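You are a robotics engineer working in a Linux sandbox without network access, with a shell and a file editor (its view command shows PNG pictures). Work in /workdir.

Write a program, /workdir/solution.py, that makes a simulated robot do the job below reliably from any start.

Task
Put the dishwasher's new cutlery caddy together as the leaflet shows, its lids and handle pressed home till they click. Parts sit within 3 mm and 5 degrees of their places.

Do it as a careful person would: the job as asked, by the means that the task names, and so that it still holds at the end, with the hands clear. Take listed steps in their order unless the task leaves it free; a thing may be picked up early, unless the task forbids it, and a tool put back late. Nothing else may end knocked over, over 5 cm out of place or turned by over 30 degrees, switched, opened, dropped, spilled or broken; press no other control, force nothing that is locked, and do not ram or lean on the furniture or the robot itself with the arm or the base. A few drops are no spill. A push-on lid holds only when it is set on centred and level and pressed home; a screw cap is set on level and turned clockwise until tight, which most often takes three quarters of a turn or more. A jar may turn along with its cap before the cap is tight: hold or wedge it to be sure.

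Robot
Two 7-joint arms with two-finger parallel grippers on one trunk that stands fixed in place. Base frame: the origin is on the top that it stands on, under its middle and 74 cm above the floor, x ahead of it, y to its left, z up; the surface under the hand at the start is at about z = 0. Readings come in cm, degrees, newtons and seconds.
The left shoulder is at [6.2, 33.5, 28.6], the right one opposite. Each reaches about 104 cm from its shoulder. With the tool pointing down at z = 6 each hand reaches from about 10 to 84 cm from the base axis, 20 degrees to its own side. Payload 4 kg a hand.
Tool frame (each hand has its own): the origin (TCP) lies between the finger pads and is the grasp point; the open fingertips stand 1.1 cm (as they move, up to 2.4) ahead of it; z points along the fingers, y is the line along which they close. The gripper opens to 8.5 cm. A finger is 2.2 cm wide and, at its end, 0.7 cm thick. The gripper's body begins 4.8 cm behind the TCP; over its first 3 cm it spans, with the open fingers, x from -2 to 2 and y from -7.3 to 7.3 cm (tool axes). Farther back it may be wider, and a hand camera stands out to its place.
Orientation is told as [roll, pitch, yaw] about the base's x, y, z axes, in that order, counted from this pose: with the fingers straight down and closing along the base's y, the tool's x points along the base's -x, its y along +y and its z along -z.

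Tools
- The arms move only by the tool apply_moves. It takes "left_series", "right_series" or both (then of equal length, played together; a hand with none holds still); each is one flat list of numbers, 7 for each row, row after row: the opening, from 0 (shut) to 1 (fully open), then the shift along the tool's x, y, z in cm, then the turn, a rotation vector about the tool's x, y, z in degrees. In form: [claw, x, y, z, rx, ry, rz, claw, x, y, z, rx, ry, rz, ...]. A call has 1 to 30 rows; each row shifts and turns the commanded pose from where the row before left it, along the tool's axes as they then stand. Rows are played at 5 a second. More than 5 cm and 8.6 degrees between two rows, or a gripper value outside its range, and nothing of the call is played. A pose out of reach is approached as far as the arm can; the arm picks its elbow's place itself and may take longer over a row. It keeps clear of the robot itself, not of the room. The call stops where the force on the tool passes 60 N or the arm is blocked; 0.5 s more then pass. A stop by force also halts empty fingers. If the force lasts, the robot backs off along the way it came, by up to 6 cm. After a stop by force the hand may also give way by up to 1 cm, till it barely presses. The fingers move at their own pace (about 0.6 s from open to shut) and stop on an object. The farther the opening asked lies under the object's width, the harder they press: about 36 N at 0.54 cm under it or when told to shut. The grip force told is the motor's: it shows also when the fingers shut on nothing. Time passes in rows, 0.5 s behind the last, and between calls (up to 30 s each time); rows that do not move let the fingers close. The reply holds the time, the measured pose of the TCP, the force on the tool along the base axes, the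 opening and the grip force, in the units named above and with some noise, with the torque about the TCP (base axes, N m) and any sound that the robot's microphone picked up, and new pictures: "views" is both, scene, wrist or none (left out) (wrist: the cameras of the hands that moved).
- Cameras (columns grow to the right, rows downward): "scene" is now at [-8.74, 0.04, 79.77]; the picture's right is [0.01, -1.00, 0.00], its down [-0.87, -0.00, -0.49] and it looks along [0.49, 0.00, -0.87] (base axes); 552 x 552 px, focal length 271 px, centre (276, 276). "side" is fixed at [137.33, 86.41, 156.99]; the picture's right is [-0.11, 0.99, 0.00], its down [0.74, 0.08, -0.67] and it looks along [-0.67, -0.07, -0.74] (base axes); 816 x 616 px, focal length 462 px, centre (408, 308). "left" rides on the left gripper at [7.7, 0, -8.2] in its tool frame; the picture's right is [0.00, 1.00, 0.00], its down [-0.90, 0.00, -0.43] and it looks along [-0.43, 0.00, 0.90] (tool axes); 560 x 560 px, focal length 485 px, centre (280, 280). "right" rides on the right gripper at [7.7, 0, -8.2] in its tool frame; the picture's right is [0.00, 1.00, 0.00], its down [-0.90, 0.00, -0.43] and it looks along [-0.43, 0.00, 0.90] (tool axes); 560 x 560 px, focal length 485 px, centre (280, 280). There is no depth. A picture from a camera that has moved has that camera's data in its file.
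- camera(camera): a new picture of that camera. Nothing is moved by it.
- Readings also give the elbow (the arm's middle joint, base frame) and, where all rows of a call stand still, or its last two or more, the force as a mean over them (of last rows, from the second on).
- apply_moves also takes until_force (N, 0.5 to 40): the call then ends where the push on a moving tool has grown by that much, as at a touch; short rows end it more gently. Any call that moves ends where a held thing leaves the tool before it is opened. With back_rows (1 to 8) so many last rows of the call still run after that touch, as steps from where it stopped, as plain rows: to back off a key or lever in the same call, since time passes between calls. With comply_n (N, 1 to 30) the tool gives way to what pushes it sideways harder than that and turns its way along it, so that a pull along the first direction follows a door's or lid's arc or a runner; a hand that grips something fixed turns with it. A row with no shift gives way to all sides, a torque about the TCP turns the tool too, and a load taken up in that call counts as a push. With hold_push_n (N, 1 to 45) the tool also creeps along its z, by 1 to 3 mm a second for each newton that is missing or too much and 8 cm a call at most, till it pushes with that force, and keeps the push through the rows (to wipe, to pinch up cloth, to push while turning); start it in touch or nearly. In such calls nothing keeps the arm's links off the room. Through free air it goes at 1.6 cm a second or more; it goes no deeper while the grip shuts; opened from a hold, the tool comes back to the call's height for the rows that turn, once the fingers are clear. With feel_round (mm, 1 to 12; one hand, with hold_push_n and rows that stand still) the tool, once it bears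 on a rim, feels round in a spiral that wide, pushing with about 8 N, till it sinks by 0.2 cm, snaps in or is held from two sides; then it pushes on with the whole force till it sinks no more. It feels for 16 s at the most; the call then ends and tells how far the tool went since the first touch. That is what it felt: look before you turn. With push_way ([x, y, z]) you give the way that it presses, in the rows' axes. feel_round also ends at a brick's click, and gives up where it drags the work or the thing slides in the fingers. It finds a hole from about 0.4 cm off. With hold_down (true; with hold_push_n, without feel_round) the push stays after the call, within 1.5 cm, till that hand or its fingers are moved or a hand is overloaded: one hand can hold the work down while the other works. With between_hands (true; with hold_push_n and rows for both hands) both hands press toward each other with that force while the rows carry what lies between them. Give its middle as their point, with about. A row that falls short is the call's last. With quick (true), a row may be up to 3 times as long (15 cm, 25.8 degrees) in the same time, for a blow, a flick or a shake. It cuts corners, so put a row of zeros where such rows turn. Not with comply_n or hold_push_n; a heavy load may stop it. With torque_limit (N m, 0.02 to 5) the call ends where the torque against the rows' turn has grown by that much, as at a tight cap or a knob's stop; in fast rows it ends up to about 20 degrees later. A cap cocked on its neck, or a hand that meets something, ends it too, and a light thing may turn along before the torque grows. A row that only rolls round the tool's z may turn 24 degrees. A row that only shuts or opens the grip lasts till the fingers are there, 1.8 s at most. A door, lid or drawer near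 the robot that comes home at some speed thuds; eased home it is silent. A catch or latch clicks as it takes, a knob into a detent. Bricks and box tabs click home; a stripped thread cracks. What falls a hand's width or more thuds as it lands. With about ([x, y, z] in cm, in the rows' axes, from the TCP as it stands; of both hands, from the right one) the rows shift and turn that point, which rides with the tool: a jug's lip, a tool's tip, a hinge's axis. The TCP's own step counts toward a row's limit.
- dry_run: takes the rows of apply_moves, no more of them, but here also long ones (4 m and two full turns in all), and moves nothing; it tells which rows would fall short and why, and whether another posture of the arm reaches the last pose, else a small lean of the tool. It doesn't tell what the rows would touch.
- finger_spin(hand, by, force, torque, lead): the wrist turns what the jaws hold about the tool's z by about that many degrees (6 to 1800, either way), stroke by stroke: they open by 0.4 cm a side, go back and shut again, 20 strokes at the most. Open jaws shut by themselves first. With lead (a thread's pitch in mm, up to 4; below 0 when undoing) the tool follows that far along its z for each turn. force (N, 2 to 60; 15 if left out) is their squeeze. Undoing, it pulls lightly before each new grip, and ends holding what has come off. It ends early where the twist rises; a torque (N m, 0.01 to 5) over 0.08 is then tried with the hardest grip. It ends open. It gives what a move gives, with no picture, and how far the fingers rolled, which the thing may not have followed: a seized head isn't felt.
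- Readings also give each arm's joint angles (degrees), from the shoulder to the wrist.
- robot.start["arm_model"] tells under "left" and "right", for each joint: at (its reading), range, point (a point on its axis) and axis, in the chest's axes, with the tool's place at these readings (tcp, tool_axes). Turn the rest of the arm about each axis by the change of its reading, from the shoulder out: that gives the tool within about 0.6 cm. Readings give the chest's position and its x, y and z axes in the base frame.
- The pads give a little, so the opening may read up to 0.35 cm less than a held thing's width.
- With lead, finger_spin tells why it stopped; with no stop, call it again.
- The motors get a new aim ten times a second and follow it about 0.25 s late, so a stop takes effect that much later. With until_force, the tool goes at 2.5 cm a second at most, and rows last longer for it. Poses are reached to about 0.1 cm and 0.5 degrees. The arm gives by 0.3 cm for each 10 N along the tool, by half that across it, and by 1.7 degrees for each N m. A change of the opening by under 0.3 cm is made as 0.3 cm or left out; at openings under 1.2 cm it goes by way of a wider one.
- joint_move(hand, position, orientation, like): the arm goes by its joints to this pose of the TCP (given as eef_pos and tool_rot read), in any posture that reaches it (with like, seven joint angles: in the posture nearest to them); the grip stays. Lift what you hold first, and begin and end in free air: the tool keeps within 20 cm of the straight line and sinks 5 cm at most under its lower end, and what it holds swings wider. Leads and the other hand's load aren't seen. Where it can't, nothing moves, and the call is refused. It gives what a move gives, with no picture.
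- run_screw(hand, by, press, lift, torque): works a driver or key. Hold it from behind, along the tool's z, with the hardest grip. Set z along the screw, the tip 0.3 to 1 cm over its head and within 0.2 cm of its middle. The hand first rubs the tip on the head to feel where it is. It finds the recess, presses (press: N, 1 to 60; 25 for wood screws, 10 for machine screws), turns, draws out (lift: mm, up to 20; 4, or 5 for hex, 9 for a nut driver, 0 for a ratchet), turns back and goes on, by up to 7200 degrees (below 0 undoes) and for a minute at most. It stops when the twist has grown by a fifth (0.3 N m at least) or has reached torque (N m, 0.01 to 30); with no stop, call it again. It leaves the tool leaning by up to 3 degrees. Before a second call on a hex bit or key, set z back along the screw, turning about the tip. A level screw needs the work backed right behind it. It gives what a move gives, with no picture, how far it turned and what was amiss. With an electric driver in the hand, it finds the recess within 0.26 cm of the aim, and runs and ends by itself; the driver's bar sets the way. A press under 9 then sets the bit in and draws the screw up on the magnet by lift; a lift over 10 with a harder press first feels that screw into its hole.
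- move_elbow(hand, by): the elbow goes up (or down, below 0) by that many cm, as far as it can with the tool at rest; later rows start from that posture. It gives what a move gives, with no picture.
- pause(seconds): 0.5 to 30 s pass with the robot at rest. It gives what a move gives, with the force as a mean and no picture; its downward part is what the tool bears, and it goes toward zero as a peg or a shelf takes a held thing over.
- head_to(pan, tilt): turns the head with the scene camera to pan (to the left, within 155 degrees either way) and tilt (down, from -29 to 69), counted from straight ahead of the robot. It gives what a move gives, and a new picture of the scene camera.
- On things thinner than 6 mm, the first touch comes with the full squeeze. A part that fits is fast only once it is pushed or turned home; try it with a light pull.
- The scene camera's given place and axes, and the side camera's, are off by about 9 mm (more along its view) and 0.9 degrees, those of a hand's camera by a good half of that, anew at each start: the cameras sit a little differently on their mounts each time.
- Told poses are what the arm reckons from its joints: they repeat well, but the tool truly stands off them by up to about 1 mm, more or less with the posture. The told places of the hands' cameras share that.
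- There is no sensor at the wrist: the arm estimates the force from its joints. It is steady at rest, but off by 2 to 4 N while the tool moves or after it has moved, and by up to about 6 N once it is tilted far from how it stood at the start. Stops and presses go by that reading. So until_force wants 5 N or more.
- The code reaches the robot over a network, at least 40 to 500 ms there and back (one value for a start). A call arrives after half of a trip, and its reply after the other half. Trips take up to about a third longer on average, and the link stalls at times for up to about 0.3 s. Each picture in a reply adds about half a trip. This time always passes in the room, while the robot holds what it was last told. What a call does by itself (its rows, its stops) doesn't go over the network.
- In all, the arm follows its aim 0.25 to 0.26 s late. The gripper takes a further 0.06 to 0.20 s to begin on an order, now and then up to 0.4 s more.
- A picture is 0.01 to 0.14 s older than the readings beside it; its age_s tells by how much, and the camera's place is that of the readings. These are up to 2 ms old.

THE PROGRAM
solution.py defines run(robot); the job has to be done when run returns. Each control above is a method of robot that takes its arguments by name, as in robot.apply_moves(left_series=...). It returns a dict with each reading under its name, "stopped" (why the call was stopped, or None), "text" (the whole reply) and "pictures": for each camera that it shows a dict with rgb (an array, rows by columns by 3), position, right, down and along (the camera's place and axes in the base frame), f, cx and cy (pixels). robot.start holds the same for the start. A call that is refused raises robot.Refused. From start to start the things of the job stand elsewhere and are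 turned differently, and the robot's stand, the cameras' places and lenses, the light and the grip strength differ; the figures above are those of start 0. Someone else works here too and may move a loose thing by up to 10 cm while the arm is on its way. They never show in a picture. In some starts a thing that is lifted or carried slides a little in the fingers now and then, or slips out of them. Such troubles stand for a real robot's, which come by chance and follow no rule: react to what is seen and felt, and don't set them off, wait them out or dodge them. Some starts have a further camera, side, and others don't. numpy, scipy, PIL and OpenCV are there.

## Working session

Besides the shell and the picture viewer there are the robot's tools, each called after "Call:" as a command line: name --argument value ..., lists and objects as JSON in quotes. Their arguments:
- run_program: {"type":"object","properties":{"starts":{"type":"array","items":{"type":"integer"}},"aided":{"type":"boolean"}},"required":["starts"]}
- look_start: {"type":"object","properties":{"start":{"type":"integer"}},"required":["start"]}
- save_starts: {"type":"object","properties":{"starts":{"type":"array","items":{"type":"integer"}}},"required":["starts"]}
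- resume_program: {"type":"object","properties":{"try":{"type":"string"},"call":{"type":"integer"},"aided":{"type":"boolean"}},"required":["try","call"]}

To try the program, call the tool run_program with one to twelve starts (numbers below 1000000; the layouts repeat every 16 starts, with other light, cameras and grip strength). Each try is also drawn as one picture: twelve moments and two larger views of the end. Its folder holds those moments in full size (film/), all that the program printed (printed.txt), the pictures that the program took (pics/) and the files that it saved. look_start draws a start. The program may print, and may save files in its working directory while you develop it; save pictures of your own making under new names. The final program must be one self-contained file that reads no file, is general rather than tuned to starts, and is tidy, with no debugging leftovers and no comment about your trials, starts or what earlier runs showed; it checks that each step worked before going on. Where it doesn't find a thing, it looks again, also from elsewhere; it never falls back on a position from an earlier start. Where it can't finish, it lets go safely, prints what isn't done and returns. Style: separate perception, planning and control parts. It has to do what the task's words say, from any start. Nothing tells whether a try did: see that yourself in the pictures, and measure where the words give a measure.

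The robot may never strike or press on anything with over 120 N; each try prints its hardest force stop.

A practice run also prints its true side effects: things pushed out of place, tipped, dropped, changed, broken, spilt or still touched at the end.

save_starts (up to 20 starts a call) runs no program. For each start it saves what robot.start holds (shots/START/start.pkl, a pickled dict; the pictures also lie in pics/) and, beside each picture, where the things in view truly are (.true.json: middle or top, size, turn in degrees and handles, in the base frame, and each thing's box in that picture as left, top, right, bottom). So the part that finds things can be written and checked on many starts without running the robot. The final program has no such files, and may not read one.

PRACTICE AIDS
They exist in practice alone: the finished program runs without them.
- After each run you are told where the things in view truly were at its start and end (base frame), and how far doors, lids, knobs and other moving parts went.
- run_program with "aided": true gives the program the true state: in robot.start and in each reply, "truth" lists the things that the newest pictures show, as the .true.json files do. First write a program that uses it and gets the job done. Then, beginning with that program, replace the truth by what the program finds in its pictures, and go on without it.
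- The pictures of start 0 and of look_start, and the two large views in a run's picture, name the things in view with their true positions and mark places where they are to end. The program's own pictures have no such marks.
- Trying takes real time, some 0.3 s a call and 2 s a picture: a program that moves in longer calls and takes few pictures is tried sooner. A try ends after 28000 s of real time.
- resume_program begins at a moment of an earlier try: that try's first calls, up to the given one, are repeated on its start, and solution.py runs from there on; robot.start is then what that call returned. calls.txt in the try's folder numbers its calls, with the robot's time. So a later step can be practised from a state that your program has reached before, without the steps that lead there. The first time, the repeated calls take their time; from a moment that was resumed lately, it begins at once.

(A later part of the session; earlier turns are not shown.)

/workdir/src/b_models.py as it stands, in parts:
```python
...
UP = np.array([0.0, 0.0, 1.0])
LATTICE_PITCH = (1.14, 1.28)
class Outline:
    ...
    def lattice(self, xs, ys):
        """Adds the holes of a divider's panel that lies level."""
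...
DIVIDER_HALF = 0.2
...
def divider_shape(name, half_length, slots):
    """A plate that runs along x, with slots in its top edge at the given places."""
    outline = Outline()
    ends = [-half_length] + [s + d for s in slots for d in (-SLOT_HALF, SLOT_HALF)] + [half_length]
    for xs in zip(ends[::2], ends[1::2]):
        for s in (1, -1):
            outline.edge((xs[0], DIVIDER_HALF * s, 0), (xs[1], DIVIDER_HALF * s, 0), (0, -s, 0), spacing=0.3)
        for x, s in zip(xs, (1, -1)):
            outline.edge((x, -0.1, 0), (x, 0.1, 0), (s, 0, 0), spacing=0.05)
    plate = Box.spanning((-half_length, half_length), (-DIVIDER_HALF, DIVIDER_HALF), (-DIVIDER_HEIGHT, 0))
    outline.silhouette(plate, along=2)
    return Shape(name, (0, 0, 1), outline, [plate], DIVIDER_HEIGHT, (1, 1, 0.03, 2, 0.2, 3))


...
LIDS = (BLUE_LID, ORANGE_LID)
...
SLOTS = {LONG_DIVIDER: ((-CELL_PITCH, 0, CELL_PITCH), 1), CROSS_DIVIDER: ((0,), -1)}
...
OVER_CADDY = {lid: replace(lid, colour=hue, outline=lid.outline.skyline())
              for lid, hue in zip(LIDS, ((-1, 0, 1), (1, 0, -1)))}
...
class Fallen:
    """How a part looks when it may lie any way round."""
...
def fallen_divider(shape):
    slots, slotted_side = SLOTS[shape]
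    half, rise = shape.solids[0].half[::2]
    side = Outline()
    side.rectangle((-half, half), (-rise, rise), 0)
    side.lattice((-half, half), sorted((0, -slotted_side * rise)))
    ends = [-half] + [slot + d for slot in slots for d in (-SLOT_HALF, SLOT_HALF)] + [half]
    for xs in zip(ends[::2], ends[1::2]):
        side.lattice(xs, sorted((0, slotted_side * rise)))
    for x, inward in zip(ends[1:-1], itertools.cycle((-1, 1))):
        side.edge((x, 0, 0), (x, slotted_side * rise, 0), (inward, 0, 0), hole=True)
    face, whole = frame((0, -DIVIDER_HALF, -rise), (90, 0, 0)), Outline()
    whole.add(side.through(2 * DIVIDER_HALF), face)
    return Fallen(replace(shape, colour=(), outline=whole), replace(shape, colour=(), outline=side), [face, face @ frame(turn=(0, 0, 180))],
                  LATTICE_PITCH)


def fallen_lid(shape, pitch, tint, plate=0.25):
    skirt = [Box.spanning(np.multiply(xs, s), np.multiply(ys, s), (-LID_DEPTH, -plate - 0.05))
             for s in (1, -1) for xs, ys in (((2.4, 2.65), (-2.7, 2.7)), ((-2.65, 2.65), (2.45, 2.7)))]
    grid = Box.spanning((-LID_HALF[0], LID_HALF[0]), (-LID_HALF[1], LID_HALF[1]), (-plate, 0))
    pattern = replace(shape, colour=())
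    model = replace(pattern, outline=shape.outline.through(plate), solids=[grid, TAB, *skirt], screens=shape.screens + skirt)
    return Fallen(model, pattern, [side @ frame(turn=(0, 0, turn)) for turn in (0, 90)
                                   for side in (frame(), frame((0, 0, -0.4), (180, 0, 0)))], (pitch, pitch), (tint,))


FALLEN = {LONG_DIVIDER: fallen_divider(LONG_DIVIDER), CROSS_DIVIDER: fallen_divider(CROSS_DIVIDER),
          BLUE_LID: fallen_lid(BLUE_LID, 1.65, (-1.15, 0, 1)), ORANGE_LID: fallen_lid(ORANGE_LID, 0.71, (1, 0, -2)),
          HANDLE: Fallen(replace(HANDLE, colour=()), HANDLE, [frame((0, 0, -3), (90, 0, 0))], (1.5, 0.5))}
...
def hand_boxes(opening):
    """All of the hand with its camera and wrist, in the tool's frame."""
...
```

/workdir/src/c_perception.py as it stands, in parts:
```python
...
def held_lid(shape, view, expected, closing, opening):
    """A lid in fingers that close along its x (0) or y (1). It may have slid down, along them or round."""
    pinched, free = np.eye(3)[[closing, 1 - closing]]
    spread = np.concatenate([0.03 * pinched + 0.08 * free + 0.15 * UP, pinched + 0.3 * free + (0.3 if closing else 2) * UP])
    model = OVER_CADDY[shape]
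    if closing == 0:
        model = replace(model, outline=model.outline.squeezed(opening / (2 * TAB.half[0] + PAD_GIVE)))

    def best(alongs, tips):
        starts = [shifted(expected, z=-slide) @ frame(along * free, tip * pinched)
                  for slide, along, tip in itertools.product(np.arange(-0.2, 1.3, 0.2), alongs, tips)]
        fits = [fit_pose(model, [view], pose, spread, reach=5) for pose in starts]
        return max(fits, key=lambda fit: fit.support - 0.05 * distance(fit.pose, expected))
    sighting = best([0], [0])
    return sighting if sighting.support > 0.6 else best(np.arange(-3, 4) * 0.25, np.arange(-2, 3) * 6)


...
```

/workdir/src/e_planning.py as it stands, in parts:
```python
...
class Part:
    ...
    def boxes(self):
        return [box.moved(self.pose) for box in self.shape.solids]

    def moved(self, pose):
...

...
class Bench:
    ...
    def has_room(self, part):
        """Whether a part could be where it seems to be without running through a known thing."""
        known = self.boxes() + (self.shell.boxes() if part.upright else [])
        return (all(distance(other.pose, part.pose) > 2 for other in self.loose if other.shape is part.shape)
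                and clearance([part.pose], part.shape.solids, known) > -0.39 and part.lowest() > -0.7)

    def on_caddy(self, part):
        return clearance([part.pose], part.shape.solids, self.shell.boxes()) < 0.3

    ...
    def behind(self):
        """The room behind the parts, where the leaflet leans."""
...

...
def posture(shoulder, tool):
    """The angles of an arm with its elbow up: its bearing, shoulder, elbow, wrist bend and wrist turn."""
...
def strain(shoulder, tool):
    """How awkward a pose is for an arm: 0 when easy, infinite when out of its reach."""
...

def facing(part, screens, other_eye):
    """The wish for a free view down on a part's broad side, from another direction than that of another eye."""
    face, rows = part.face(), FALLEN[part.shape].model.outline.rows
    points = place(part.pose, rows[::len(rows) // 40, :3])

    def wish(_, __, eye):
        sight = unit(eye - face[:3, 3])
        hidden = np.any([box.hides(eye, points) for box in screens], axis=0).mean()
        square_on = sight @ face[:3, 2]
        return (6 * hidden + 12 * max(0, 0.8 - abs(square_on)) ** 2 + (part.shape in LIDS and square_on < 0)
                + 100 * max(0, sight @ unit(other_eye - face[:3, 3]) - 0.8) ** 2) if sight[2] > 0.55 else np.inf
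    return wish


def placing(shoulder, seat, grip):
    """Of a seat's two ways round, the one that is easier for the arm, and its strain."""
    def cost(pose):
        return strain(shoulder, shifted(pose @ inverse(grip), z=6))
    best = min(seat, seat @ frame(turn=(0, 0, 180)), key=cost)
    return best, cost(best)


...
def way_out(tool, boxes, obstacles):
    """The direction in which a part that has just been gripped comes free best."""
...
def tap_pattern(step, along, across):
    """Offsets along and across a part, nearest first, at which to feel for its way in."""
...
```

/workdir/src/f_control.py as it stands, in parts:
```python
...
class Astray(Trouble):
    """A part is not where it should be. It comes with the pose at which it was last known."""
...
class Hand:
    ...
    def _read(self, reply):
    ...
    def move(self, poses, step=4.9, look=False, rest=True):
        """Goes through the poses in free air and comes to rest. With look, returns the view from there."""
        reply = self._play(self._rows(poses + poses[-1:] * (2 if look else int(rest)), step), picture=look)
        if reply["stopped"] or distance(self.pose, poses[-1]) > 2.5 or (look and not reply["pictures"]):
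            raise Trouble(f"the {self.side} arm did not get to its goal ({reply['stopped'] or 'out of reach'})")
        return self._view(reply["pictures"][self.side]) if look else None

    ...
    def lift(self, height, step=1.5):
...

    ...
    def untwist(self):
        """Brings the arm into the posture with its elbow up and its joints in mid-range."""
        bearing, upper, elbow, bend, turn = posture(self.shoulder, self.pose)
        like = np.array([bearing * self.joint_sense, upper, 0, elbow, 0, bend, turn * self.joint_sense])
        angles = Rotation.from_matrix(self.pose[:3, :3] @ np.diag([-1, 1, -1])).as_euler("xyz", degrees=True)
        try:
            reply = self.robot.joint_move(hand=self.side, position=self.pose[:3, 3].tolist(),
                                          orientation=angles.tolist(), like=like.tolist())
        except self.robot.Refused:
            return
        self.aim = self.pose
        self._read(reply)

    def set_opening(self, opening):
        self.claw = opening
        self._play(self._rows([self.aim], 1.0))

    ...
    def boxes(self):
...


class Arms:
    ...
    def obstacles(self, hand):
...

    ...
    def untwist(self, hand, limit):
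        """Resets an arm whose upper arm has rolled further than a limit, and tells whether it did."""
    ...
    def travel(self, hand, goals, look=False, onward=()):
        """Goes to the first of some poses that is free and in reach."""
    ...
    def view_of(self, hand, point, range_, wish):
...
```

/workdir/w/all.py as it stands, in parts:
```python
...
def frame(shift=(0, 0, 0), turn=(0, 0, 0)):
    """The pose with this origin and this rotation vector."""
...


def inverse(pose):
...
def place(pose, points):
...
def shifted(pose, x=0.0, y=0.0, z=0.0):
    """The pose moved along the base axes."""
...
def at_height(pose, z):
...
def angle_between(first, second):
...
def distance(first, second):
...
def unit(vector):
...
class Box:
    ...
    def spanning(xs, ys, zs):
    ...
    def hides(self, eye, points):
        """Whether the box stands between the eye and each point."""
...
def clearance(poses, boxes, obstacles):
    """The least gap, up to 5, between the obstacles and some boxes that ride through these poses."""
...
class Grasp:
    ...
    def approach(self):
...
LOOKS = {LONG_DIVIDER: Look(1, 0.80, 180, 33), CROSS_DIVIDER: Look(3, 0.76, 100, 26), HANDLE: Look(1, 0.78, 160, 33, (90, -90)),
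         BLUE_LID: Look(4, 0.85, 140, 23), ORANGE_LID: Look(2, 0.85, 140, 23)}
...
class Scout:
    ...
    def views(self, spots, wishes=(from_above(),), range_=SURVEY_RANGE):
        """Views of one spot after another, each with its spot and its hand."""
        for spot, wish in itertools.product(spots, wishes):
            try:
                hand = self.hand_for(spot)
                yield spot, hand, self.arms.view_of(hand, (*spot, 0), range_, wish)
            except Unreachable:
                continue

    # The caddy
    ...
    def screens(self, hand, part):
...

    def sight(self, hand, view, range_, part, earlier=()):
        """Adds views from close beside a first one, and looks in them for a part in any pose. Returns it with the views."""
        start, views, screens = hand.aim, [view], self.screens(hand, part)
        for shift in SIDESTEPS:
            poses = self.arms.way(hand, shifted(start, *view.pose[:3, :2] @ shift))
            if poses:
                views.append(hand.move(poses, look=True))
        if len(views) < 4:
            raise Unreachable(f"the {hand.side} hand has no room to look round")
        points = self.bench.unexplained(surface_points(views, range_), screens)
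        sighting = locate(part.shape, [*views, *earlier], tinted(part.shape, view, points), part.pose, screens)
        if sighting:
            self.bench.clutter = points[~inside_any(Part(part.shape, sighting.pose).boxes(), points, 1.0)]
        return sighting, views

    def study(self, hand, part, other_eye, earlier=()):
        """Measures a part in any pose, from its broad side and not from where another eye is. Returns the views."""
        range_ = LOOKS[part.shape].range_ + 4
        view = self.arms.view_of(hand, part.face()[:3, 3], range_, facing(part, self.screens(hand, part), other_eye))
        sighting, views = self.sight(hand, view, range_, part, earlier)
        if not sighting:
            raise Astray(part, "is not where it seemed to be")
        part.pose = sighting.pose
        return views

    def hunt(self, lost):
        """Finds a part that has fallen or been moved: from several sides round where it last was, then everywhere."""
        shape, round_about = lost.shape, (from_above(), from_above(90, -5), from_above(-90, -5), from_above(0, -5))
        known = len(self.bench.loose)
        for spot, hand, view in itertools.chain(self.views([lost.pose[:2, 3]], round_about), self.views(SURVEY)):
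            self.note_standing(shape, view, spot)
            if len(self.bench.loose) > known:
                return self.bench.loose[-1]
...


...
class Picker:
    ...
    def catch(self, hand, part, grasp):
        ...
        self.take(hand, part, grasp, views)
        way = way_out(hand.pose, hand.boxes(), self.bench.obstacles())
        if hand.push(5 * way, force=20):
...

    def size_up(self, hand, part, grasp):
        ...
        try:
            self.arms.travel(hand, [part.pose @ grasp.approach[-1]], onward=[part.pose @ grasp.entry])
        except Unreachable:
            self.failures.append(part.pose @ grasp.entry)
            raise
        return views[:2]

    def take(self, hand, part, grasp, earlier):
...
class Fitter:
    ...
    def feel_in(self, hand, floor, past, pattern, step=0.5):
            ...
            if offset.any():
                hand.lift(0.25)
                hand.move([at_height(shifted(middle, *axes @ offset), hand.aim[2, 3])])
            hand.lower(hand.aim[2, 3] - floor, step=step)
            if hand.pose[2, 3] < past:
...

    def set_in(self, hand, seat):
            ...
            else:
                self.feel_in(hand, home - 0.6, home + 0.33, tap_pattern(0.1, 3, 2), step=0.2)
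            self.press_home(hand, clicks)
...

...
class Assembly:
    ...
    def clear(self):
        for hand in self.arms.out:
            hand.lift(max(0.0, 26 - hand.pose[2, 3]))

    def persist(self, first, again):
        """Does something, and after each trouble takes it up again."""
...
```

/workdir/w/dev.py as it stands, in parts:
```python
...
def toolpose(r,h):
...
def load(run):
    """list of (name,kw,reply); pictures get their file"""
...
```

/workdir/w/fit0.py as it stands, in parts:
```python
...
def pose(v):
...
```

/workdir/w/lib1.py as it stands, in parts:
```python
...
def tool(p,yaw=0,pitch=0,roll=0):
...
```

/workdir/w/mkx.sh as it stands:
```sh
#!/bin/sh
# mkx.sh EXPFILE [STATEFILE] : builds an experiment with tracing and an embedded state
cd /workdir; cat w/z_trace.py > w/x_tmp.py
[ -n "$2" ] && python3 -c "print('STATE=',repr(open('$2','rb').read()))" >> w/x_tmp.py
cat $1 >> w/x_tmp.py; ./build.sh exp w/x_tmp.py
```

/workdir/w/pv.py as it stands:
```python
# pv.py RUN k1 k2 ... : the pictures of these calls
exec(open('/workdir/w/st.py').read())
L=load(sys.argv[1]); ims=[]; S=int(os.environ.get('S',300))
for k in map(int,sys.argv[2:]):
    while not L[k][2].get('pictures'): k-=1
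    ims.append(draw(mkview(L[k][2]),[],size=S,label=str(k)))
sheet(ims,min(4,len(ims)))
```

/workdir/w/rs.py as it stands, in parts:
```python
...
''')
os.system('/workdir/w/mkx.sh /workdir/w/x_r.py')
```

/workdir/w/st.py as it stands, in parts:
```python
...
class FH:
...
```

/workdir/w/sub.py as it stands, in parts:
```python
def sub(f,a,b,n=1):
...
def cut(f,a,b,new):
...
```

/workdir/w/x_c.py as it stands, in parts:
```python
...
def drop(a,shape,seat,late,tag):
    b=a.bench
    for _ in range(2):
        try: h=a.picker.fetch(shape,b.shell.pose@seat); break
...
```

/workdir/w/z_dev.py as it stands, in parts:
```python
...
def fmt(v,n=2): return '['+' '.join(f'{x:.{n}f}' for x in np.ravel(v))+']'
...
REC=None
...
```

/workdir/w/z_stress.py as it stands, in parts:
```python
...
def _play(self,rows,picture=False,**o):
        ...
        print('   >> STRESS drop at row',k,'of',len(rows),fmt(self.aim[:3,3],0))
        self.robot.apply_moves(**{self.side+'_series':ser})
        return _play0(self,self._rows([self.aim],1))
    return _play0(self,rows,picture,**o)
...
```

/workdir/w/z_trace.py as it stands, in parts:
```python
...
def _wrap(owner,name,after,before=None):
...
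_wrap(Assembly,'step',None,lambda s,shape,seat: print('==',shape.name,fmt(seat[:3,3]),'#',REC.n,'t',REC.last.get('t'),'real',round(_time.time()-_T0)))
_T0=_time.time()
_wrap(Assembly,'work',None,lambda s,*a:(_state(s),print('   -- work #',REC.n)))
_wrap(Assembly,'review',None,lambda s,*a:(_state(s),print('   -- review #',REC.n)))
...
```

```bash
cd /workdir; export OMP_NUM_THREADS=1 OPENBLAS_NUM_THREADS=1; python3 - <<'E'
import pickle,numpy as np
L=pickle.load(open('/workdir/runs/030_start35/log.pkl','rb'))
for k in list(range(421,428)):
    n,kw,r=L[k]; s=np.reshape(kw.get('left_series',[]),(-1,7)); print(k,n,len(s),r.get('left_eef_pos'),r.get('left_tool_rot'),r.get('left_joint angles'),[(a,b) for a,b in r.items() if 'hand' in a])
    if k==424: print(r['text'][:300]); print(s[:3].round(1))
E
python3 w/t13.py 030_start8 243 CROSS_DIVIDER 30 243 | cut -c1-200 | head -9
```

```text
421 apply_moves 1 [19.08, -22.76, 21.65] [4.0, 8.2, -155.7] [71.6, 40.1, -19.5, 68.2, 22.4, 73.8, -117.1] []
422 apply_moves 3 [18.59, -22.71, 26.03] [4.0, 8.2, -155.7] [72.4, 38.3, -19.5, 63.2, 21.4, 80.2, -115.6] []
423 dry_run 18 None None None []
424 apply_moves 20 [18.86, -6.68, 30.54] [-6.3, 25.5, 91.8] [30.6, -0.2, -39.7, 113.2, -2.4, 40.7, 17.9] []
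t: 869.3
left_eef_pos: [18.86, -6.68, 30.54]
left_tool_rot: [-6.3, 25.5, 91.8]
left_force: [-0.7, -0.1, 1.2]
left_mean force: [-1.42, -0.25, 0.44]
left_ft_torque: [0.01, 0.15, 0.17]
left_opening: 8.5
left_gripper_force: 0.1
left_joint angles: [30.6, -0.2, -39.7, 113.2, -2.4, 40.7, 17.9]
left_elbow: 
[[ 1.   0.2  0.1 -4.6  0.   0.   0. ]
 [ 1.   2.  -1.3  0.1 -0.3  1.2  6.8]
 [ 1.   1.7 -1.4  0.1 -0.5  1.2  6.8]]
425 apply_moves 1 [18.87, -6.69, 30.55] [-6.3, 25.5, 91.8] [30.6, -0.2, -39.7, 113.2, -2.4, 40.7, 17.8] []
426 dry_run 3 None None None []
427 apply_moves 5 [18.87, -6.69, 30.55] [-6.3, 25.5, 91.8] [30.6, -0.2, -39.7, 113.2, -2.4, 40.7, 17.8] []
4015 685 [('cross divider', [42.0, 13.5, 23.6], 180.0, 71), ('cross divider', [35.9, -0.1, 5.7], -89.0, 0), ('cross divider', [36.0, 5.8, 5.7], -90.0, 0)]
3 0.24 1358 219 288 [41.5 9.3 25.3 56.1 52.0 -78.6]
3 0.31 1289 285 288 [42.0 17.7 22.1 -83.0 -82.7 -59.4]
3 0.32 1313 285 288 [42.0 9.1 25.0 55.2 55.3 -77.4]
3 0.29 853 176 193 [42.1 13.4 23.5 -85.4 -82.2 -59.4]
3 0.27 867 176 193 [41.9 4.9 26.6 55.1 54.2 -79.4]
3 0.32 1050 130 169 [47.4 3.4 4.7 -78.5 -116.2 24.9]
3 0.31 1069 94 169 [53.6 2.7 11.3 -21.5 40.6 -64.6]
5 0.31 2184 285 288 [42.0 9.1 25.0 55.1 55.4 -77.4]
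```

View /workdir/w/a.png

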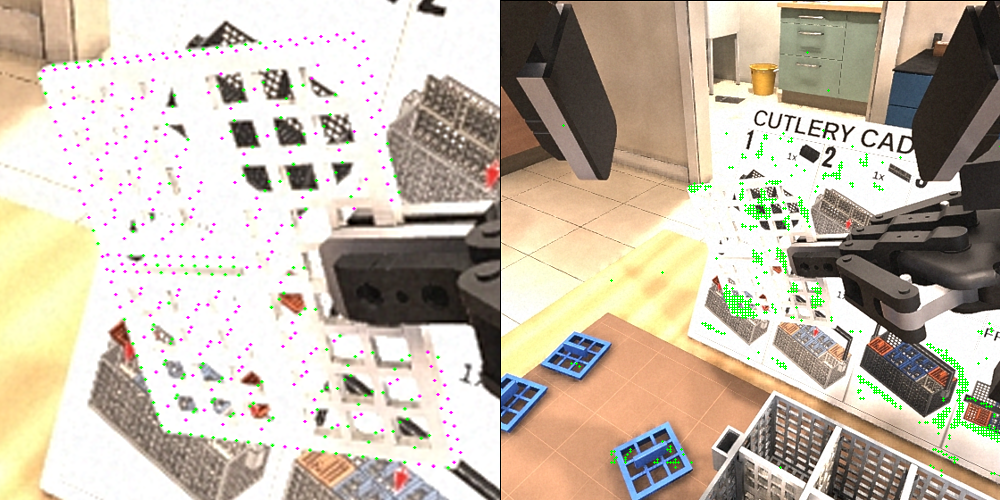

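```bash
cd /workdir; export OMP_NUM_THREADS=1 OPENBLAS_NUM_THREADS=1; cat > w/t15.py <<'E'
exec(open('/workdir/w/st.py').read())
L=load('030_start35'); h=FH('left',L[0][2]); T=toolpose(L[422][2],'left')
for i,row in enumerate(np.reshape(L[424][1]['left_series'],(-1,7))):
    T=T@frame(row[1:4],row[4:])
    if i%3==0 or i>16: print(fmt(T[:3,3],1),fmt(posture(h.shoulder,T),0),round(strain(h.shoulder,T),1))
print(fmt(posture(h.shoulder,toolpose(L[424][2],'left')),0))
# all rests: shortfalls against j2
import collections
for d in sorted(glob.glob('/workdir/runs/0[23][0-9]*')):
    if not os.path.exists(d+'/log.pkl'): continue
    L=pickle.load(open(d+'/log.pkl','rb')); n=0
    for name,kw,r in L:
        for s in('left','right'):
            j=r.get(s+'_joint angles')
            if j and s+'_series' in kw and abs(j[1])<1.5: n+=1
    if n: print(d[14:],n,end='; ')
E
python3 w/t15.py
```

```text
[18.1 -22.7 30.6] [-83 37 56 86 107] 0.1
[21.9 -17.3 31.0] [-80 28 70 79 84] 0.0
[24.7 -13.4 31.2] [-78 21 82 70 61] 0.0
[25.7 -10.9 31.3] [-75 14 93 60 38] 0.0
[24.4 -9.2 31.2] [-74 8 102 50 15] 0.6
[20.6 -7.5 30.8] [-73 1 111 42 -7] 1.9
[18.8 -6.7 30.6] [-72 -1 114 41 -14] 2.5
[18.8 -6.7 30.6] [-72 -1 114 41 -14] 2.5
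[18.8 -6.7 30.6] [-72 -1 114 41 -14] 2.5
[-72 -1 114 41 -15]
023_start31 22; 024_start3 1; 030_start27 32; 030_start35 22; 030_start4 1; 
```

```bash
cd /workdir; cat > w/e1.py <<'E'
exec(open('/workdir/w/sub.py').read())
# slotted solids
sub(B,'''    for xs in zip(ends[::2], ends[1::2]):
        side.lattice(xs, sorted((0, slotted_side * rise)))
''','''    panels = [((-half, half), sorted((0, -slotted_side * rise)))]
    panels += [(xs, sorted((0, slotted_side * rise))) for xs in zip(ends[::2], ends[1::2])]
    for panel in panels:
        side.lattice(*panel)
''')
sub(B,'''    side.lattice((-half, half), sorted((0, -slotted_side * rise)))
''','')
cut(B,"    return Fallen(replace(shape, colour=(), outline=whole)","\n\ndef fallen_lid",'''    solids = [Box.spanning(*panel, (-2 * DIVIDER_HALF, 0)).moved(face) for panel in panels]
    return Fallen(replace(shape, colour=(), outline=whole, solids=solids), replace(shape, colour=(), outline=side),
                  [face, face @ frame(turn=(0, 0, 180))], LATTICE_PITCH)
''')
sub(P,'''        return [box.moved(self.pose) for box in self.shape.solids]
''','''        model = FALLEN[self.shape].model if self.shape in SLOTS else self.shape
        return [box.moved(self.pose) for box in model.solids]
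''')
sub(P,"and clearance([part.pose], part.shape.solids, known) > -0.39","and clearance([frame()], part.boxes(), known) > -0.39")
sub(P,"return clearance([part.pose], part.shape.solids, self.shell.boxes()) < 0.3","return clearance([frame()], part.boxes(), self.shell.boxes()) < 0.3")
# held lid
sub(C,'''    spread = np.concatenate([0.03 * pinched + 0.08 * free + 0.15 * UP, pinched + 0.3 * free + (0.3 if closing else 2) * UP])
    model = OVER_CADDY[shape]
    if closing == 0:
''','''    model, spread = OVER_CADDY[shape], (0.08, 0.03, 0.15, 0.3, 1, 0.3)
    if closing == 0:
        spread = (0.03, 0.01, 0.15, 1, 0.3, 2)
''')
sub(J,"tap_pattern(0.1, 3, 2), step=0.2","tap_pattern(0.11, 3, 3), step=0.2")
sub(J,'''                hand.lift(0.25)
                hand.move([at_height(shifted(middle, *axes @ offset), hand.aim[2, 3])])
''','''                over = shifted(hand.aim, z=0.25)
                hand.move([over, over, at_height(shifted(middle, *axes @ offset), over[2, 3])])
''')
# views of a held part
cut(P,"def facing(","def placing(",'''def facing(part, screens, backdrop, other_eyes):
    """The wish for a free view down on a part's broad side, not against a backdrop and not from where other eyes were."""
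    face, rows = part.face(), FALLEN[part.shape].model.outline.rows
    points = place(part.pose, rows[::len(rows) // 40, :3])
    others = np.array([unit(eye - face[:3, 3]) for eye in other_eyes])

    def wish(_, __, eye):
        sight = unit(eye - face[:3, 3])
        if sight[2] < 0.55:
            return np.inf
        hidden = np.any([box.hides(eye, points) for box in screens], axis=0).mean()
        beyond = points + (points - eye) * points[:, 2:] / (eye[2] - points[:, 2:])
        square_on = sight @ face[:3, 2]
        return (6 * hidden + 4 * backdrop.hides(eye, beyond).mean() + 12 * max(0, 0.8 - abs(square_on)) ** 2
                + (part.shape in LIDS and square_on < 0) + 100 * (np.maximum(0, others @ sight - 0.8) ** 2).sum())
    return wish


''')
cut(S,"    def study(self","    def hunt(",'''    def study(self, hand, part, other_eye, earlier=(), tries=2):
        """Measures a part in any pose, from its broad side and not from where another eye is. Returns the views."""
        range_, eyes = LOOKS[part.shape].range_ + 4, [other_eye]
        for _ in range(tries):
            wish = facing(part, self.screens(hand, part), self.bench.behind(), eyes)
            view = self.arms.view_of(hand, part.face()[:3, 3], range_, wish)
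            sighting, views = self.sight(hand, view, range_, part, earlier)
            if sighting:
                part.pose = sighting.pose
                return views
            eyes.append(view.pose[:3, 3])
        raise Astray(part, "is not where it seemed to be")

''')
sub(S,"earlier=(), tries=2):","earlier=()):"); sub(S,"for _ in range(tries):","for _ in range(2):")
sub(J,'''                except Unreachable:
                    self.failures.append(tool @ giver.load.pose @ grasp.entry)
                    continue''','''                except (Unreachable, Astray):
                    if not giver.load:
                        raise
                    self.failures.append(tool @ giver.load.pose @ grasp.entry)
                    continue''')
sub(J,'''        try:
            self.arms.travel(hand, [part.pose @ grasp.approach[-1]], onward=[part.pose @ grasp.entry])
        except Unreachable:
            self.failures.append(part.pose @ grasp.entry)
            raise
''','''        self.arms.travel(hand, [part.pose @ grasp.approach[-1]], onward=[part.pose @ grasp.entry])
''')
sub(J,"way = way_out(hand.pose, hand.boxes(), self.bench.obstacles())","way = way_out(hand.pose, hand_boxes(hand.opening) + part.moved(inverse(hand.pose)).boxes(), self.bench.obstacles())")
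# resync
sub(K,'''        if reply["stopped"] or distance(self.pose, poses[-1]) > 2.5 or (look and not reply["pictures"]):
''','''        if reply["stopped"] or distance(self.pose, poses[-1]) > 2.5 or (look and not reply["pictures"]):
            self.take_posture(self.joints)
''')
cut(K,"        like = np.array([bearing","    def set_opening",'''        self.take_posture([bearing * self.joint_sense, upper, 0, elbow, 0, bend, turn * self.joint_sense])

    def take_posture(self, like):
        """Makes the present pose the commanded one, with the joints as near to the given angles as they can be."""
        angles = Rotation.from_matrix(self.pose[:3, :3] @ np.diag([-1, 1, -1])).as_euler("xyz", degrees=True)
        with contextlib.suppress(self.robot.Refused):
            reply = self.robot.joint_move(hand=self.side, position=self.pose[:3, 3].tolist(),
                                          orientation=angles.tolist(), like=[float(angle) for angle in like])
            self.aim = self.pose
            self._read(reply)

''')
sub(J,'''            hand.lift(max(0.0, 26 - hand.pose[2, 3]))
''','''            hand.lift(max(0.0, 26 - hand.pose[2, 3]))
            self.arms.untwist(hand, 60 if hand.load else 35)
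''')
sub('/workdir/w/z_stress.py',"        self.robot.apply_moves(**{self.side+'_series':ser})\n","        self._read(self.robot.apply_moves(**{self.side+'_series':ser}))\n")
sub('/workdir/w/z_trace.py',"_T0=_time.time()","""_T0=_time.time()
_wrap(Assembly,'step',None,lambda s,*a: REC.seen.__setitem__('step',REC.n))""")
sub('/workdir/w/z_dev.py',"            s.n+=1\n","            s.n+=1\n            if s.n-s.seen.get('step',0)>330: raise SystemExit('too long')\n")
E
python3 w/e1.py; sed -n '/^def fallen_divider/,/^def fallen_lid/p' src/b_models.py; ls runs/030_start27/state* | head -3; python3 w/rs.py 030_start27:68:1 030_start8:252:1:w  2>&1 | tail -3; ls runs/030_start27/ | grep state | sort -V | head -4
```

```text
def fallen_divider(shape):
    slots, slotted_side = SLOTS[shape]
    half, rise = shape.solids[0].half[::2]
    side = Outline()
    side.rectangle((-half, half), (-rise, rise), 0)
    ends = [-half] + [slot + d for slot in slots for d in (-SLOT_HALF, SLOT_HALF)] + [half]
    panels = [((-half, half), sorted((0, -slotted_side * rise)))]
    panels += [(xs, sorted((0, slotted_side * rise))) for xs in zip(ends[::2], ends[1::2])]
    for panel in panels:
        side.lattice(*panel)
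    for x, inward in zip(ends[1:-1], itertools.cycle((-1, 1))):
        side.edge((x, 0, 0), (x, slotted_side * rise, 0), (inward, 0, 0), hole=True)
    face, whole = frame((0, -DIVIDER_HALF, -rise), (90, 0, 0)), Outline()
    whole.add(side.through(2 * DIVIDER_HALF), face)
    solids = [Box.spanning(*panel, (-2 * DIVIDER_HALF, 0)).moved(face) for panel in panels]
    return Fallen(replace(shape, colour=(), outline=whole, solids=solids), replace(shape, colour=(), outline=side),
                  [face, face @ frame(turn=(0, 0, 180))], LATTICE_PITCH)


def fallen_lid(shape, pitch, tint, plate=0.25):
runs/030_start27/state1163.pkl
runs/030_start27/state1375.pkl
runs/030_start27/state1609.pkl
    d=glob.glob(f'/workdir/runs/{run}*')[0]; raw=open(f'{d}/state{call}.pkl','rb').read(); L=pickle.load(open(d+'/log.pkl','rb'))
                                                 ~~~~^^^^^^^^^^^^^^^^^^^^^^^^^^^^^
FileNotFoundError: [Errno 2] No such file or directory: '/workdir/runs/030_start27/state68.pkl'
state39.pkl
state60.pkl
state71.pkl
state278.pkl
```

```bash
cd /workdir; python3 - <<'E'
s=open('/workdir/w/rs.py').read()
s=s.replace("os.system(","if os.environ.get('RATE'): open('/workdir/w/x_r.py','a').write(f\"RATE={os.environ['RATE']}; ROWS={os.environ.get('ROWS','(2,14)')}\\n\"+open('/workdir/w/z_stress.py').read())\nos.system(")
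open('/workdir/w/rs.py','w').write(s)
E
RATE='dict(lid=.8)' ROWS='(5,14)' python3 w/rs.py 030_start27:71:1 030_start8:252:6:w
```

```text
2226 solution.py
resume 030_start27 call 71
resume 030_start8 call 252
```

Call:
resume_program --try "030_start27" --call 71 --aided true

```text
start 27: the program ran to its end; ended at 330 s after 70 calls; force stops 0; side effects: none; picture: runs/031_start27/film.png
truly, at the start (base frame, cm): long divider middle [37.8, -38.0, 5.3], turned -90.0 degrees; cross divider middle [26.5, -38.8, 5.3], turned -90.0 degrees; cross divider middle [26.5, -29.3, 5.3], turned -90.0 degrees; cross divider middle [26.5, -47.8, 5.3], turned -90.0 degrees; blue grid lid middle [31.3, 28.2, 2.0], turned -16.0 degrees; blue grid lid middle [17.5, 30.4, 1.7], turned 17.0 degrees; blue grid lid middle [42.5, 29.9, 2.0], turned -157.0 degrees; blue grid lid middle [35.5, 9.6, 2.0], turned -117.0 degrees; orange grid lid middle [22.5, 0.8, 2.0], turned -122.0 degrees; orange grid lid middle [25.2, -22.5, 2.0], turned 70.0 degrees; caddy handle middle [45.0, -36.0, 5.9], turned -90.0 degrees; caddy leaflet middle [59.5, -10.0, 13.3], turned -90.0 degrees; cutlery caddy shell middle [36.0, -10.0, 5.6], turned -90.0 degrees; brown parts board middle [33.5, -10.0, 1.5], turned -90.0 degrees
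truly, at the end (base frame, cm): long divider middle [36.1, -10.1, 5.7], turned 90.0 degrees; cross divider middle [26.5, -38.8, 5.3], turned -90.0 degrees; cross divider middle [36.1, -10.0, 5.7], turned -90.0 degrees; cross divider middle [26.5, -47.8, 5.3], turned -90.0 degrees; blue grid lid middle [31.3, 28.2, 2.0], turned -16.0 degrees; blue grid lid middle [17.5, 30.5, 1.7], turned 17.0 degrees; blue grid lid middle [42.5, 29.9, 2.0], turned -157.0 degrees; blue grid lid middle [35.5, 9.6, 2.0], turned -117.0 degrees; orange grid lid middle [22.5, 0.8, 2.0], turned -122.0 degrees; orange grid lid middle [25.2, -22.5, 2.0], turned 70.0 degrees; caddy handle middle [45.0, -36.0, 5.9], turned -90.0 degrees; teal t-shirt middle [31.1, -66.7, 3.2], its own corners (two of the hem, then the upper outer ends) [[31.5, -74.6, 0.1], [30.7, -67.4, 0.1], [40.9, -61.8, 0.1], [23.4, -72.2, 0.1]], the middle of its top edge [33.3, -58.3, 0.5], 21% lying open
calls 70 real 221 cpu 41
```

Call:
resume_program --try "030_start8" --call 252 --aided true

```text
start 8: the program ran to its end; ended at 1184 s after 330 calls; force stops 0; side effects: cb cross0 is still touched; picture: runs/032_start8/film.png
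truly, at the start (base frame, cm): long divider middle [37.8, -28.0, 5.3], turned -90.0 degrees; cross divider middle [26.5, -28.8, 5.3], turned -90.0 degrees; cross divider middle [26.5, -19.3, 5.3], turned -90.0 degrees; cross divider middle [26.5, -37.8, 5.3], turned -90.0 degrees; blue grid lid middle [31.8, 38.6, 2.0], turned -78.0 degrees; blue grid lid middle [20.1, 36.4, 2.0], turned 6.0 degrees; blue grid lid middle [40.2, 37.6, 2.0], turned -170.0 degrees; blue grid lid middle [35.0, 20.9, 2.0], turned -117.0 degrees; orange grid lid middle [22.7, 2.5, 2.0], turned -90.0 degrees; orange grid lid middle [25.4, -11.8, 2.0], turned 81.0 degrees; caddy handle middle [45.0, -26.0, 5.9], turned -90.0 degrees; caddy leaflet middle [60.1, 8.1, 13.3], turned -90.0 degrees; cutlery caddy shell middle [36.0, 0.0, 5.6], turned -90.0 degrees; brown parts board middle [33.5, 0.0, 1.5], turned -90.0 degrees
truly, at the end (base frame, cm): long divider middle [35.9, 0.0, 5.7], turned -90.0 degrees; cross divider middle [41.9, -21.3, 23.6], turned 180.0 degrees; cross divider middle [35.9, -0.1, 5.7], turned -89.0 degrees; cross divider middle [36.0, 5.8, 5.7], turned -90.0 degrees; blue grid lid middle [31.8, 38.6, 2.0], turned -78.0 degrees; blue grid lid middle [20.1, 36.4, 2.0], turned 6.0 degrees; blue grid lid middle [40.2, 37.6, 2.0], turned -170.0 degrees; blue grid lid middle [35.0, 20.9, 2.0], turned -117.0 degrees; orange grid lid middle [22.7, 2.5, 2.0], turned -90.0 degrees; orange grid lid middle [25.4, -11.8, 2.0], turned 81.0 degrees; caddy handle middle [45.0, -26.0, 5.9], turned -90.0 degrees; cutlery caddy shell middle [35.9, -0.1, 5.6], turned -90.0 degrees; brown parts board middle [33.5, 0.0, 1.5], turned -90.0 degrees; teal t-shirt middle [31.1, -56.7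, 3.2], its own corners (two of the hem, then the upper outer ends) [[31.5, -64.6, 0.1], [30.7, -57.4, 0.1], [40.9, -51.8, 0.1], [23.4, -62.2, 0.1]], the middle of its top edge [33.3, -48.3, 0.5], 21% lying open; caddy leaflet middle [60.1, 8.1, 13.3], turned -90.0 degrees
EXC SystemExit('too long')
calls 331 real 1241 cpu 201
```

```bash
cd /workdir; python3 w/ev.py 031 032 -v -w135 | head -70
```

```text
## 031_start27 FINISH 2 of 11
## 032_start8
  cross divider [0.00 -5.90 -0.05] # 0
     #15 locate[study] of 1205 none
     #25 locate[study] of 1451 none
     #40 locate[study] of 650 none
     #62 t=595.0 eased l [26.90 1.31 44.39] rot[0.1, -7.5, 46.4] F[0.5, 0.7, 0.6] o=8.52
     #72 locate[study] of 727 0.60/352 mid[42.10 13.60 31.45] h-89 t70 | true [42.1, 13.6, 31.4] yaw -180.0 tilt 70
     #92 locate[study] of 1271 none
     #102 locate[study] of 765 none
     #117 locate[study] of 542 none
     #139 t=709.7 eased l [16.31 -4.47 44.35] rot[0.2, -7.5, 38.8] F[1.3, -0.1, 0.5] o=8.52
     #151 locate[study] of 867 0.56/568 mid[33.04 13.72 31.44] h-90 t110 | true [33.1, 13.8, 31.4] yaw 180.0 tilt 70
     #166 locate[study] of 1471 none
     #176 locate[study] of 1102 0.55/878 mid[41.94 -21.39 23.51] h-94 t95 | true [42.0, -21.2, 23.6] yaw 180.0 tilt 85
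     !! 179 817.0 None {'left hand out of reach, approached as far as the arm can': 'row 4 (row 4: joint 7 at its end (1 is at the shoulder)
     T#176 the left arm did not get to its goal (out of reach)
     #206 locate[study] of 1612 none
     #216 locate[study] of 1229 0.57/986 mid[42.08 -21.01 23.29] h-93 t96 | true [42.1, -20.9, 23.3] yaw -180.0 tilt 83
     !! 219 938.9 None {'left hand out of reach, approached as far as the arm can': 'row 4 (row 4: joint 7 at its end (1 is at the shoulder)
     T#216 the left arm did not get to its goal (out of reach)
     #246 locate[study] of 1656 none
     #256 locate[study] of 1239 0.58/983 mid[42.08 -21.30 23.57] h-90 t95 | true [42.1, -21.2, 23.6] yaw 180.0 tilt 84
     !! 259 1060.8 None {'left hand out of reach, approached as far as the arm can': 'row 4 (row 4: joint 7 at its end (1 is at the shoulder
     T#256 the left arm did not get to its goal (out of reach)
     #286 locate[study] of 415 none
     #308 t=1140.7 eased l [16.51 -3.62 44.56] rot[0.1, -7.4, 40.3] F[0.1, 0.8, -0.3] o=8.52
     #318 locate[study] of 330 0.54/271 mid[32.99 14.75 31.55] h91 t95 | true [33.0, 14.8, 31.6] yaw 0.0 tilt 85
```

```bash
cd /workdir; export OMP_NUM_THREADS=1 OPENBLAS_NUM_THREADS=1; w/seg.sh 032_start8 40 182 200 | grep -v locate | head -24; S=300 python3 w/pv.py 032_start8 7 17 32 64 84 94 143 168
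```

```text
?? dry 41 l 23 row 3 4 5 6 7 8 9 10 11 12 13 14 15 16 17 18 19 20 21 22 (row 3: joint 6 at its end (1 is a
#62 >> eased l [26.90 1.31 44.39] rot[0.1 -7.5 46.4] F[0.5 0.7 0.6] o=8.52
?? dry 73 l 22 row 5 6 7 8 9 10 11 12 13 14 (row 5: joint 6 at its end (1 is at the shoulder); short by 1.6 cm and 6
?? dry 118 l 14 row 5 6 7 8 9 10 11 12 13 14 (row 5: joint 6 at its end (1 is at the shoulder); short by 0.6 cm and 4
#139 >> eased l [16.31 -4.47 44.35] rot[0.2 -7.5 38.8] F[1.3 -0.1 0.5] o=8.52
!! 179 817.0 None {'left hand out of reach approached as far as the arm can': 'row 4 (row 4: joint 7 at its end (1 is at the shoulder); short by 2.1 cm and 0.0 degrees)'}
Trouble: the left arm did not get to its goal (out of reach)
-- review # 180
```

View /workdir/w/a.png

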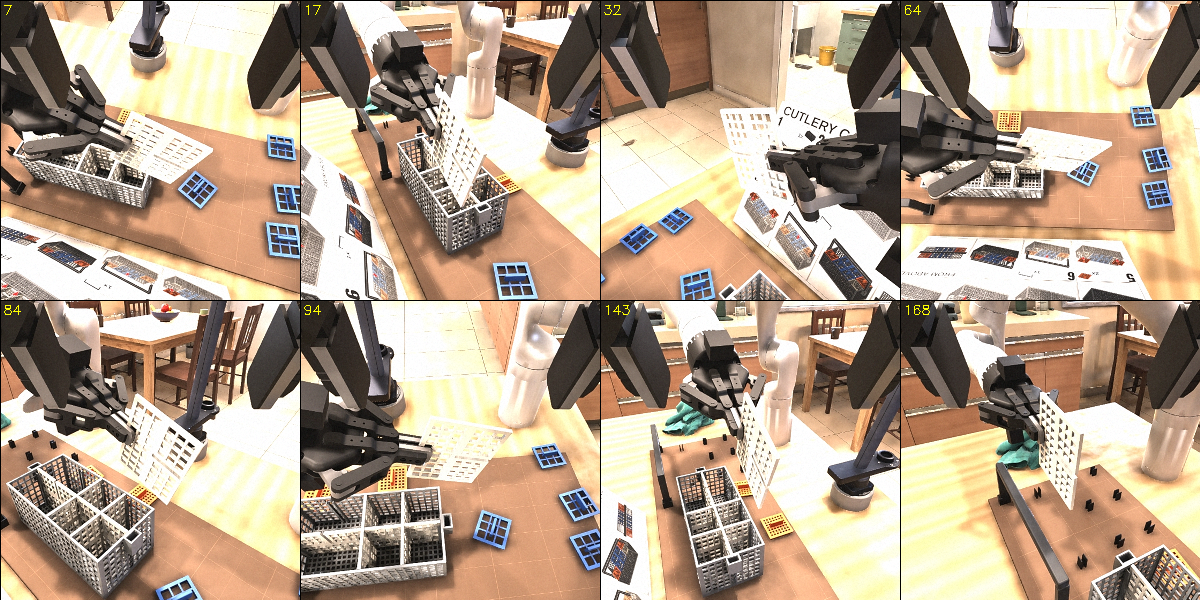

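```bash
cd /workdir; export OMP_NUM_THREADS=1 OPENBLAS_NUM_THREADS=1; cat > w/t15.py <<'E'
exec(open('/workdir/w/st.py').read())
L0=load('030_start8'); print(L0[0][2]['arm_model']['left']['range']); h=FH('left',L0[0][2])
def wrist(shoulder,tool):
    b,u,e,_,_=posture(shoulder,tool)
    F=frame(turn=(0,0,b))@frame(turn=(0,u+e,0))
    return Rotation.from_matrix(F[:3,:3].T@tool[:3,:3]).as_euler('ZYZ',degrees=True)
L=load('032_start8'); last=None
for k,(n,kw,r) in enumerate(L):
    if 'left_series' in kw and 'left_joint angles' in r and k<200:
        T=toolpose(r,'left')
        if last is None or angle_between(T,last)>10:
            print(k,fmt(T[:3,2],1),fmt(r['left_joint angles'],0),fmt(posture(h.shoulder,T),0),fmt(wrist(h.shoulder,T),0),'%.1f'%strain(h.shoulder,T)); last=T
E
python3 w/t15.py
```

```text
[[-175.0, 175.0], [-126.0, 126.0], [-175.0, 175.0], [2.0, 145.0], [-175.0, 175.0], [-117.0, 117.0], [-175.0, 175.0]]
2 [0.1 -0.0 -1.0] [-59 28 -16 71 4 80 65] [49 26 72 80 -69] [-4 80 -110] 0.0
3 [0.0 0.0 -1.0] [-70 29 -8 70 4 82 62] [64 28 71 81 -64] [-0 81 -116] 0.0
7 [-0.1 -0.0 -1.0] [12 25 -16 55 3 104 -42] [-21 25 55 105 37] [-3 105 142] 0.2
17 [-0.2 -0.4 -0.9] [-11 27 -6 67 -22 103 -58] [7 27 67 103 55] [-25 103 123] 0.1
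27 [0.0 0.0 -1.0] [-70 29 -8 69 4 82 62] [65 28 71 81 -65] [-0 81 -115] 0.0
31 [0.3 0.4 -0.9] [44 21 -41 66 40 114 60] [-69 18 66 108 -64] [28 108 -110] 0.6
62 [0.1 0.1 -1.0] [38 14 -33 68 14 103 66] [-63 12 68 102 -71] [7 102 -108] 0.2
64 [0.1 0.0 -1.0] [26 18 -3 47 4 110 -28] [-28 19 46 111 29] [3 111 152] 1.2
84 [-0.4 -0.3 -0.9] [4 26 5 68 -21 109 -41] [-2 26 68 108 41] [-20 108 137] 0.7
94 [-0.2 0.0 -1.0] [23 20 -7 63 -1 106 -24] [-28 21 63 106 22] [-4 106 158] 0.4
104 [0.0 0.0 -1.0] [-60 29 9 70 -4 82 68] [64 28 70 82 -64] [0 82 -116] 0.0
108 [0.4 0.3 -0.9] [54 12 -39 76 32 113 55] [-84 10 76 109 -57] [26 109 -117] 1.1
139 [0.1 0.1 -1.0] [55 17 -36 65 16 106 54] [-80 14 65 104 -61] [7 104 -117] 0.2
142 [-0.2 -0.5 -0.9] [-21 10 -11 76 -25 108 -64] [11 10 76 109 57] [-26 109 117] 1.1
153 [0.0 0.0 -1.0] [-71 29 -10 69 5 82 61] [64 28 70 81 -64] [0 81 -116] 0.0
157 [0.7 -0.4 -0.6] [95 11 59 120 65 -0 -77] [-46 9 118 13 16] [91 13 80] 0.4
158 [0.7 -0.6 -0.3] [147 52 102 142 26 -33 -71] [-87 13 140 57 45] [125 57 22] 0.9
168 [-0.2 -0.4 -0.9] [10 46 -56 48 -170 -88 66] [-30 38 48 92 94] [-30 92 85] 0.1
178 [0.2 -0.9 -0.3] [-28 75 -106 109 -92 -28 162] [-16 23 110 56 -59] [-97 56 -50] 0.2
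179 [-0.0 -1.0 -0.1] [-20 104 -126 117 -88 -46 176] [-15 30 118 76 -75] [-98 76 -33] 0.6
184 [0.2 -0.1 -1.0] [-59 26 -12 68 -7 80 64] [51 25 70 81 -67] [-13 81 -112] 0.0
185 [-0.0 -0.0 -1.0] [-67 29 -3 69 1 82 64] [65 28 70 82 -65] [-0 82 -115] 0.0
189 [-0.1 -0.3 -0.9] [-18 26 -41 84 -3 72 80] [-10 21 84 76 -89] [-20 76 -85] 0.0
190 [-0.2 -0.4 -0.9] [-6 27 -50 88 -5 72 85] [-27 20 88 77 -96] [-26 77 -77] 0.0
192 [0.1 -0.0 -1.0] [-56 27 -11 71 1 80 68] [49 26 72 80 -70] [-4 80 -109] 0.0
193 [0.0 0.0 -1.0] [-66 29 -2 70 1 82 64] [65 28 70 81 -65] [-0 81 -115] 0.0
197 [0.7 -0.4 -0.6] [93 10 56 120 67 1 -78] [-45 8 118 12 15] [89 12 82] 0.4
198 [0.7 -0.6 -0.3] [146 54 104 142 31 -34 -76] [-87 13 140 57 45] [126 57 22] 0.9
```

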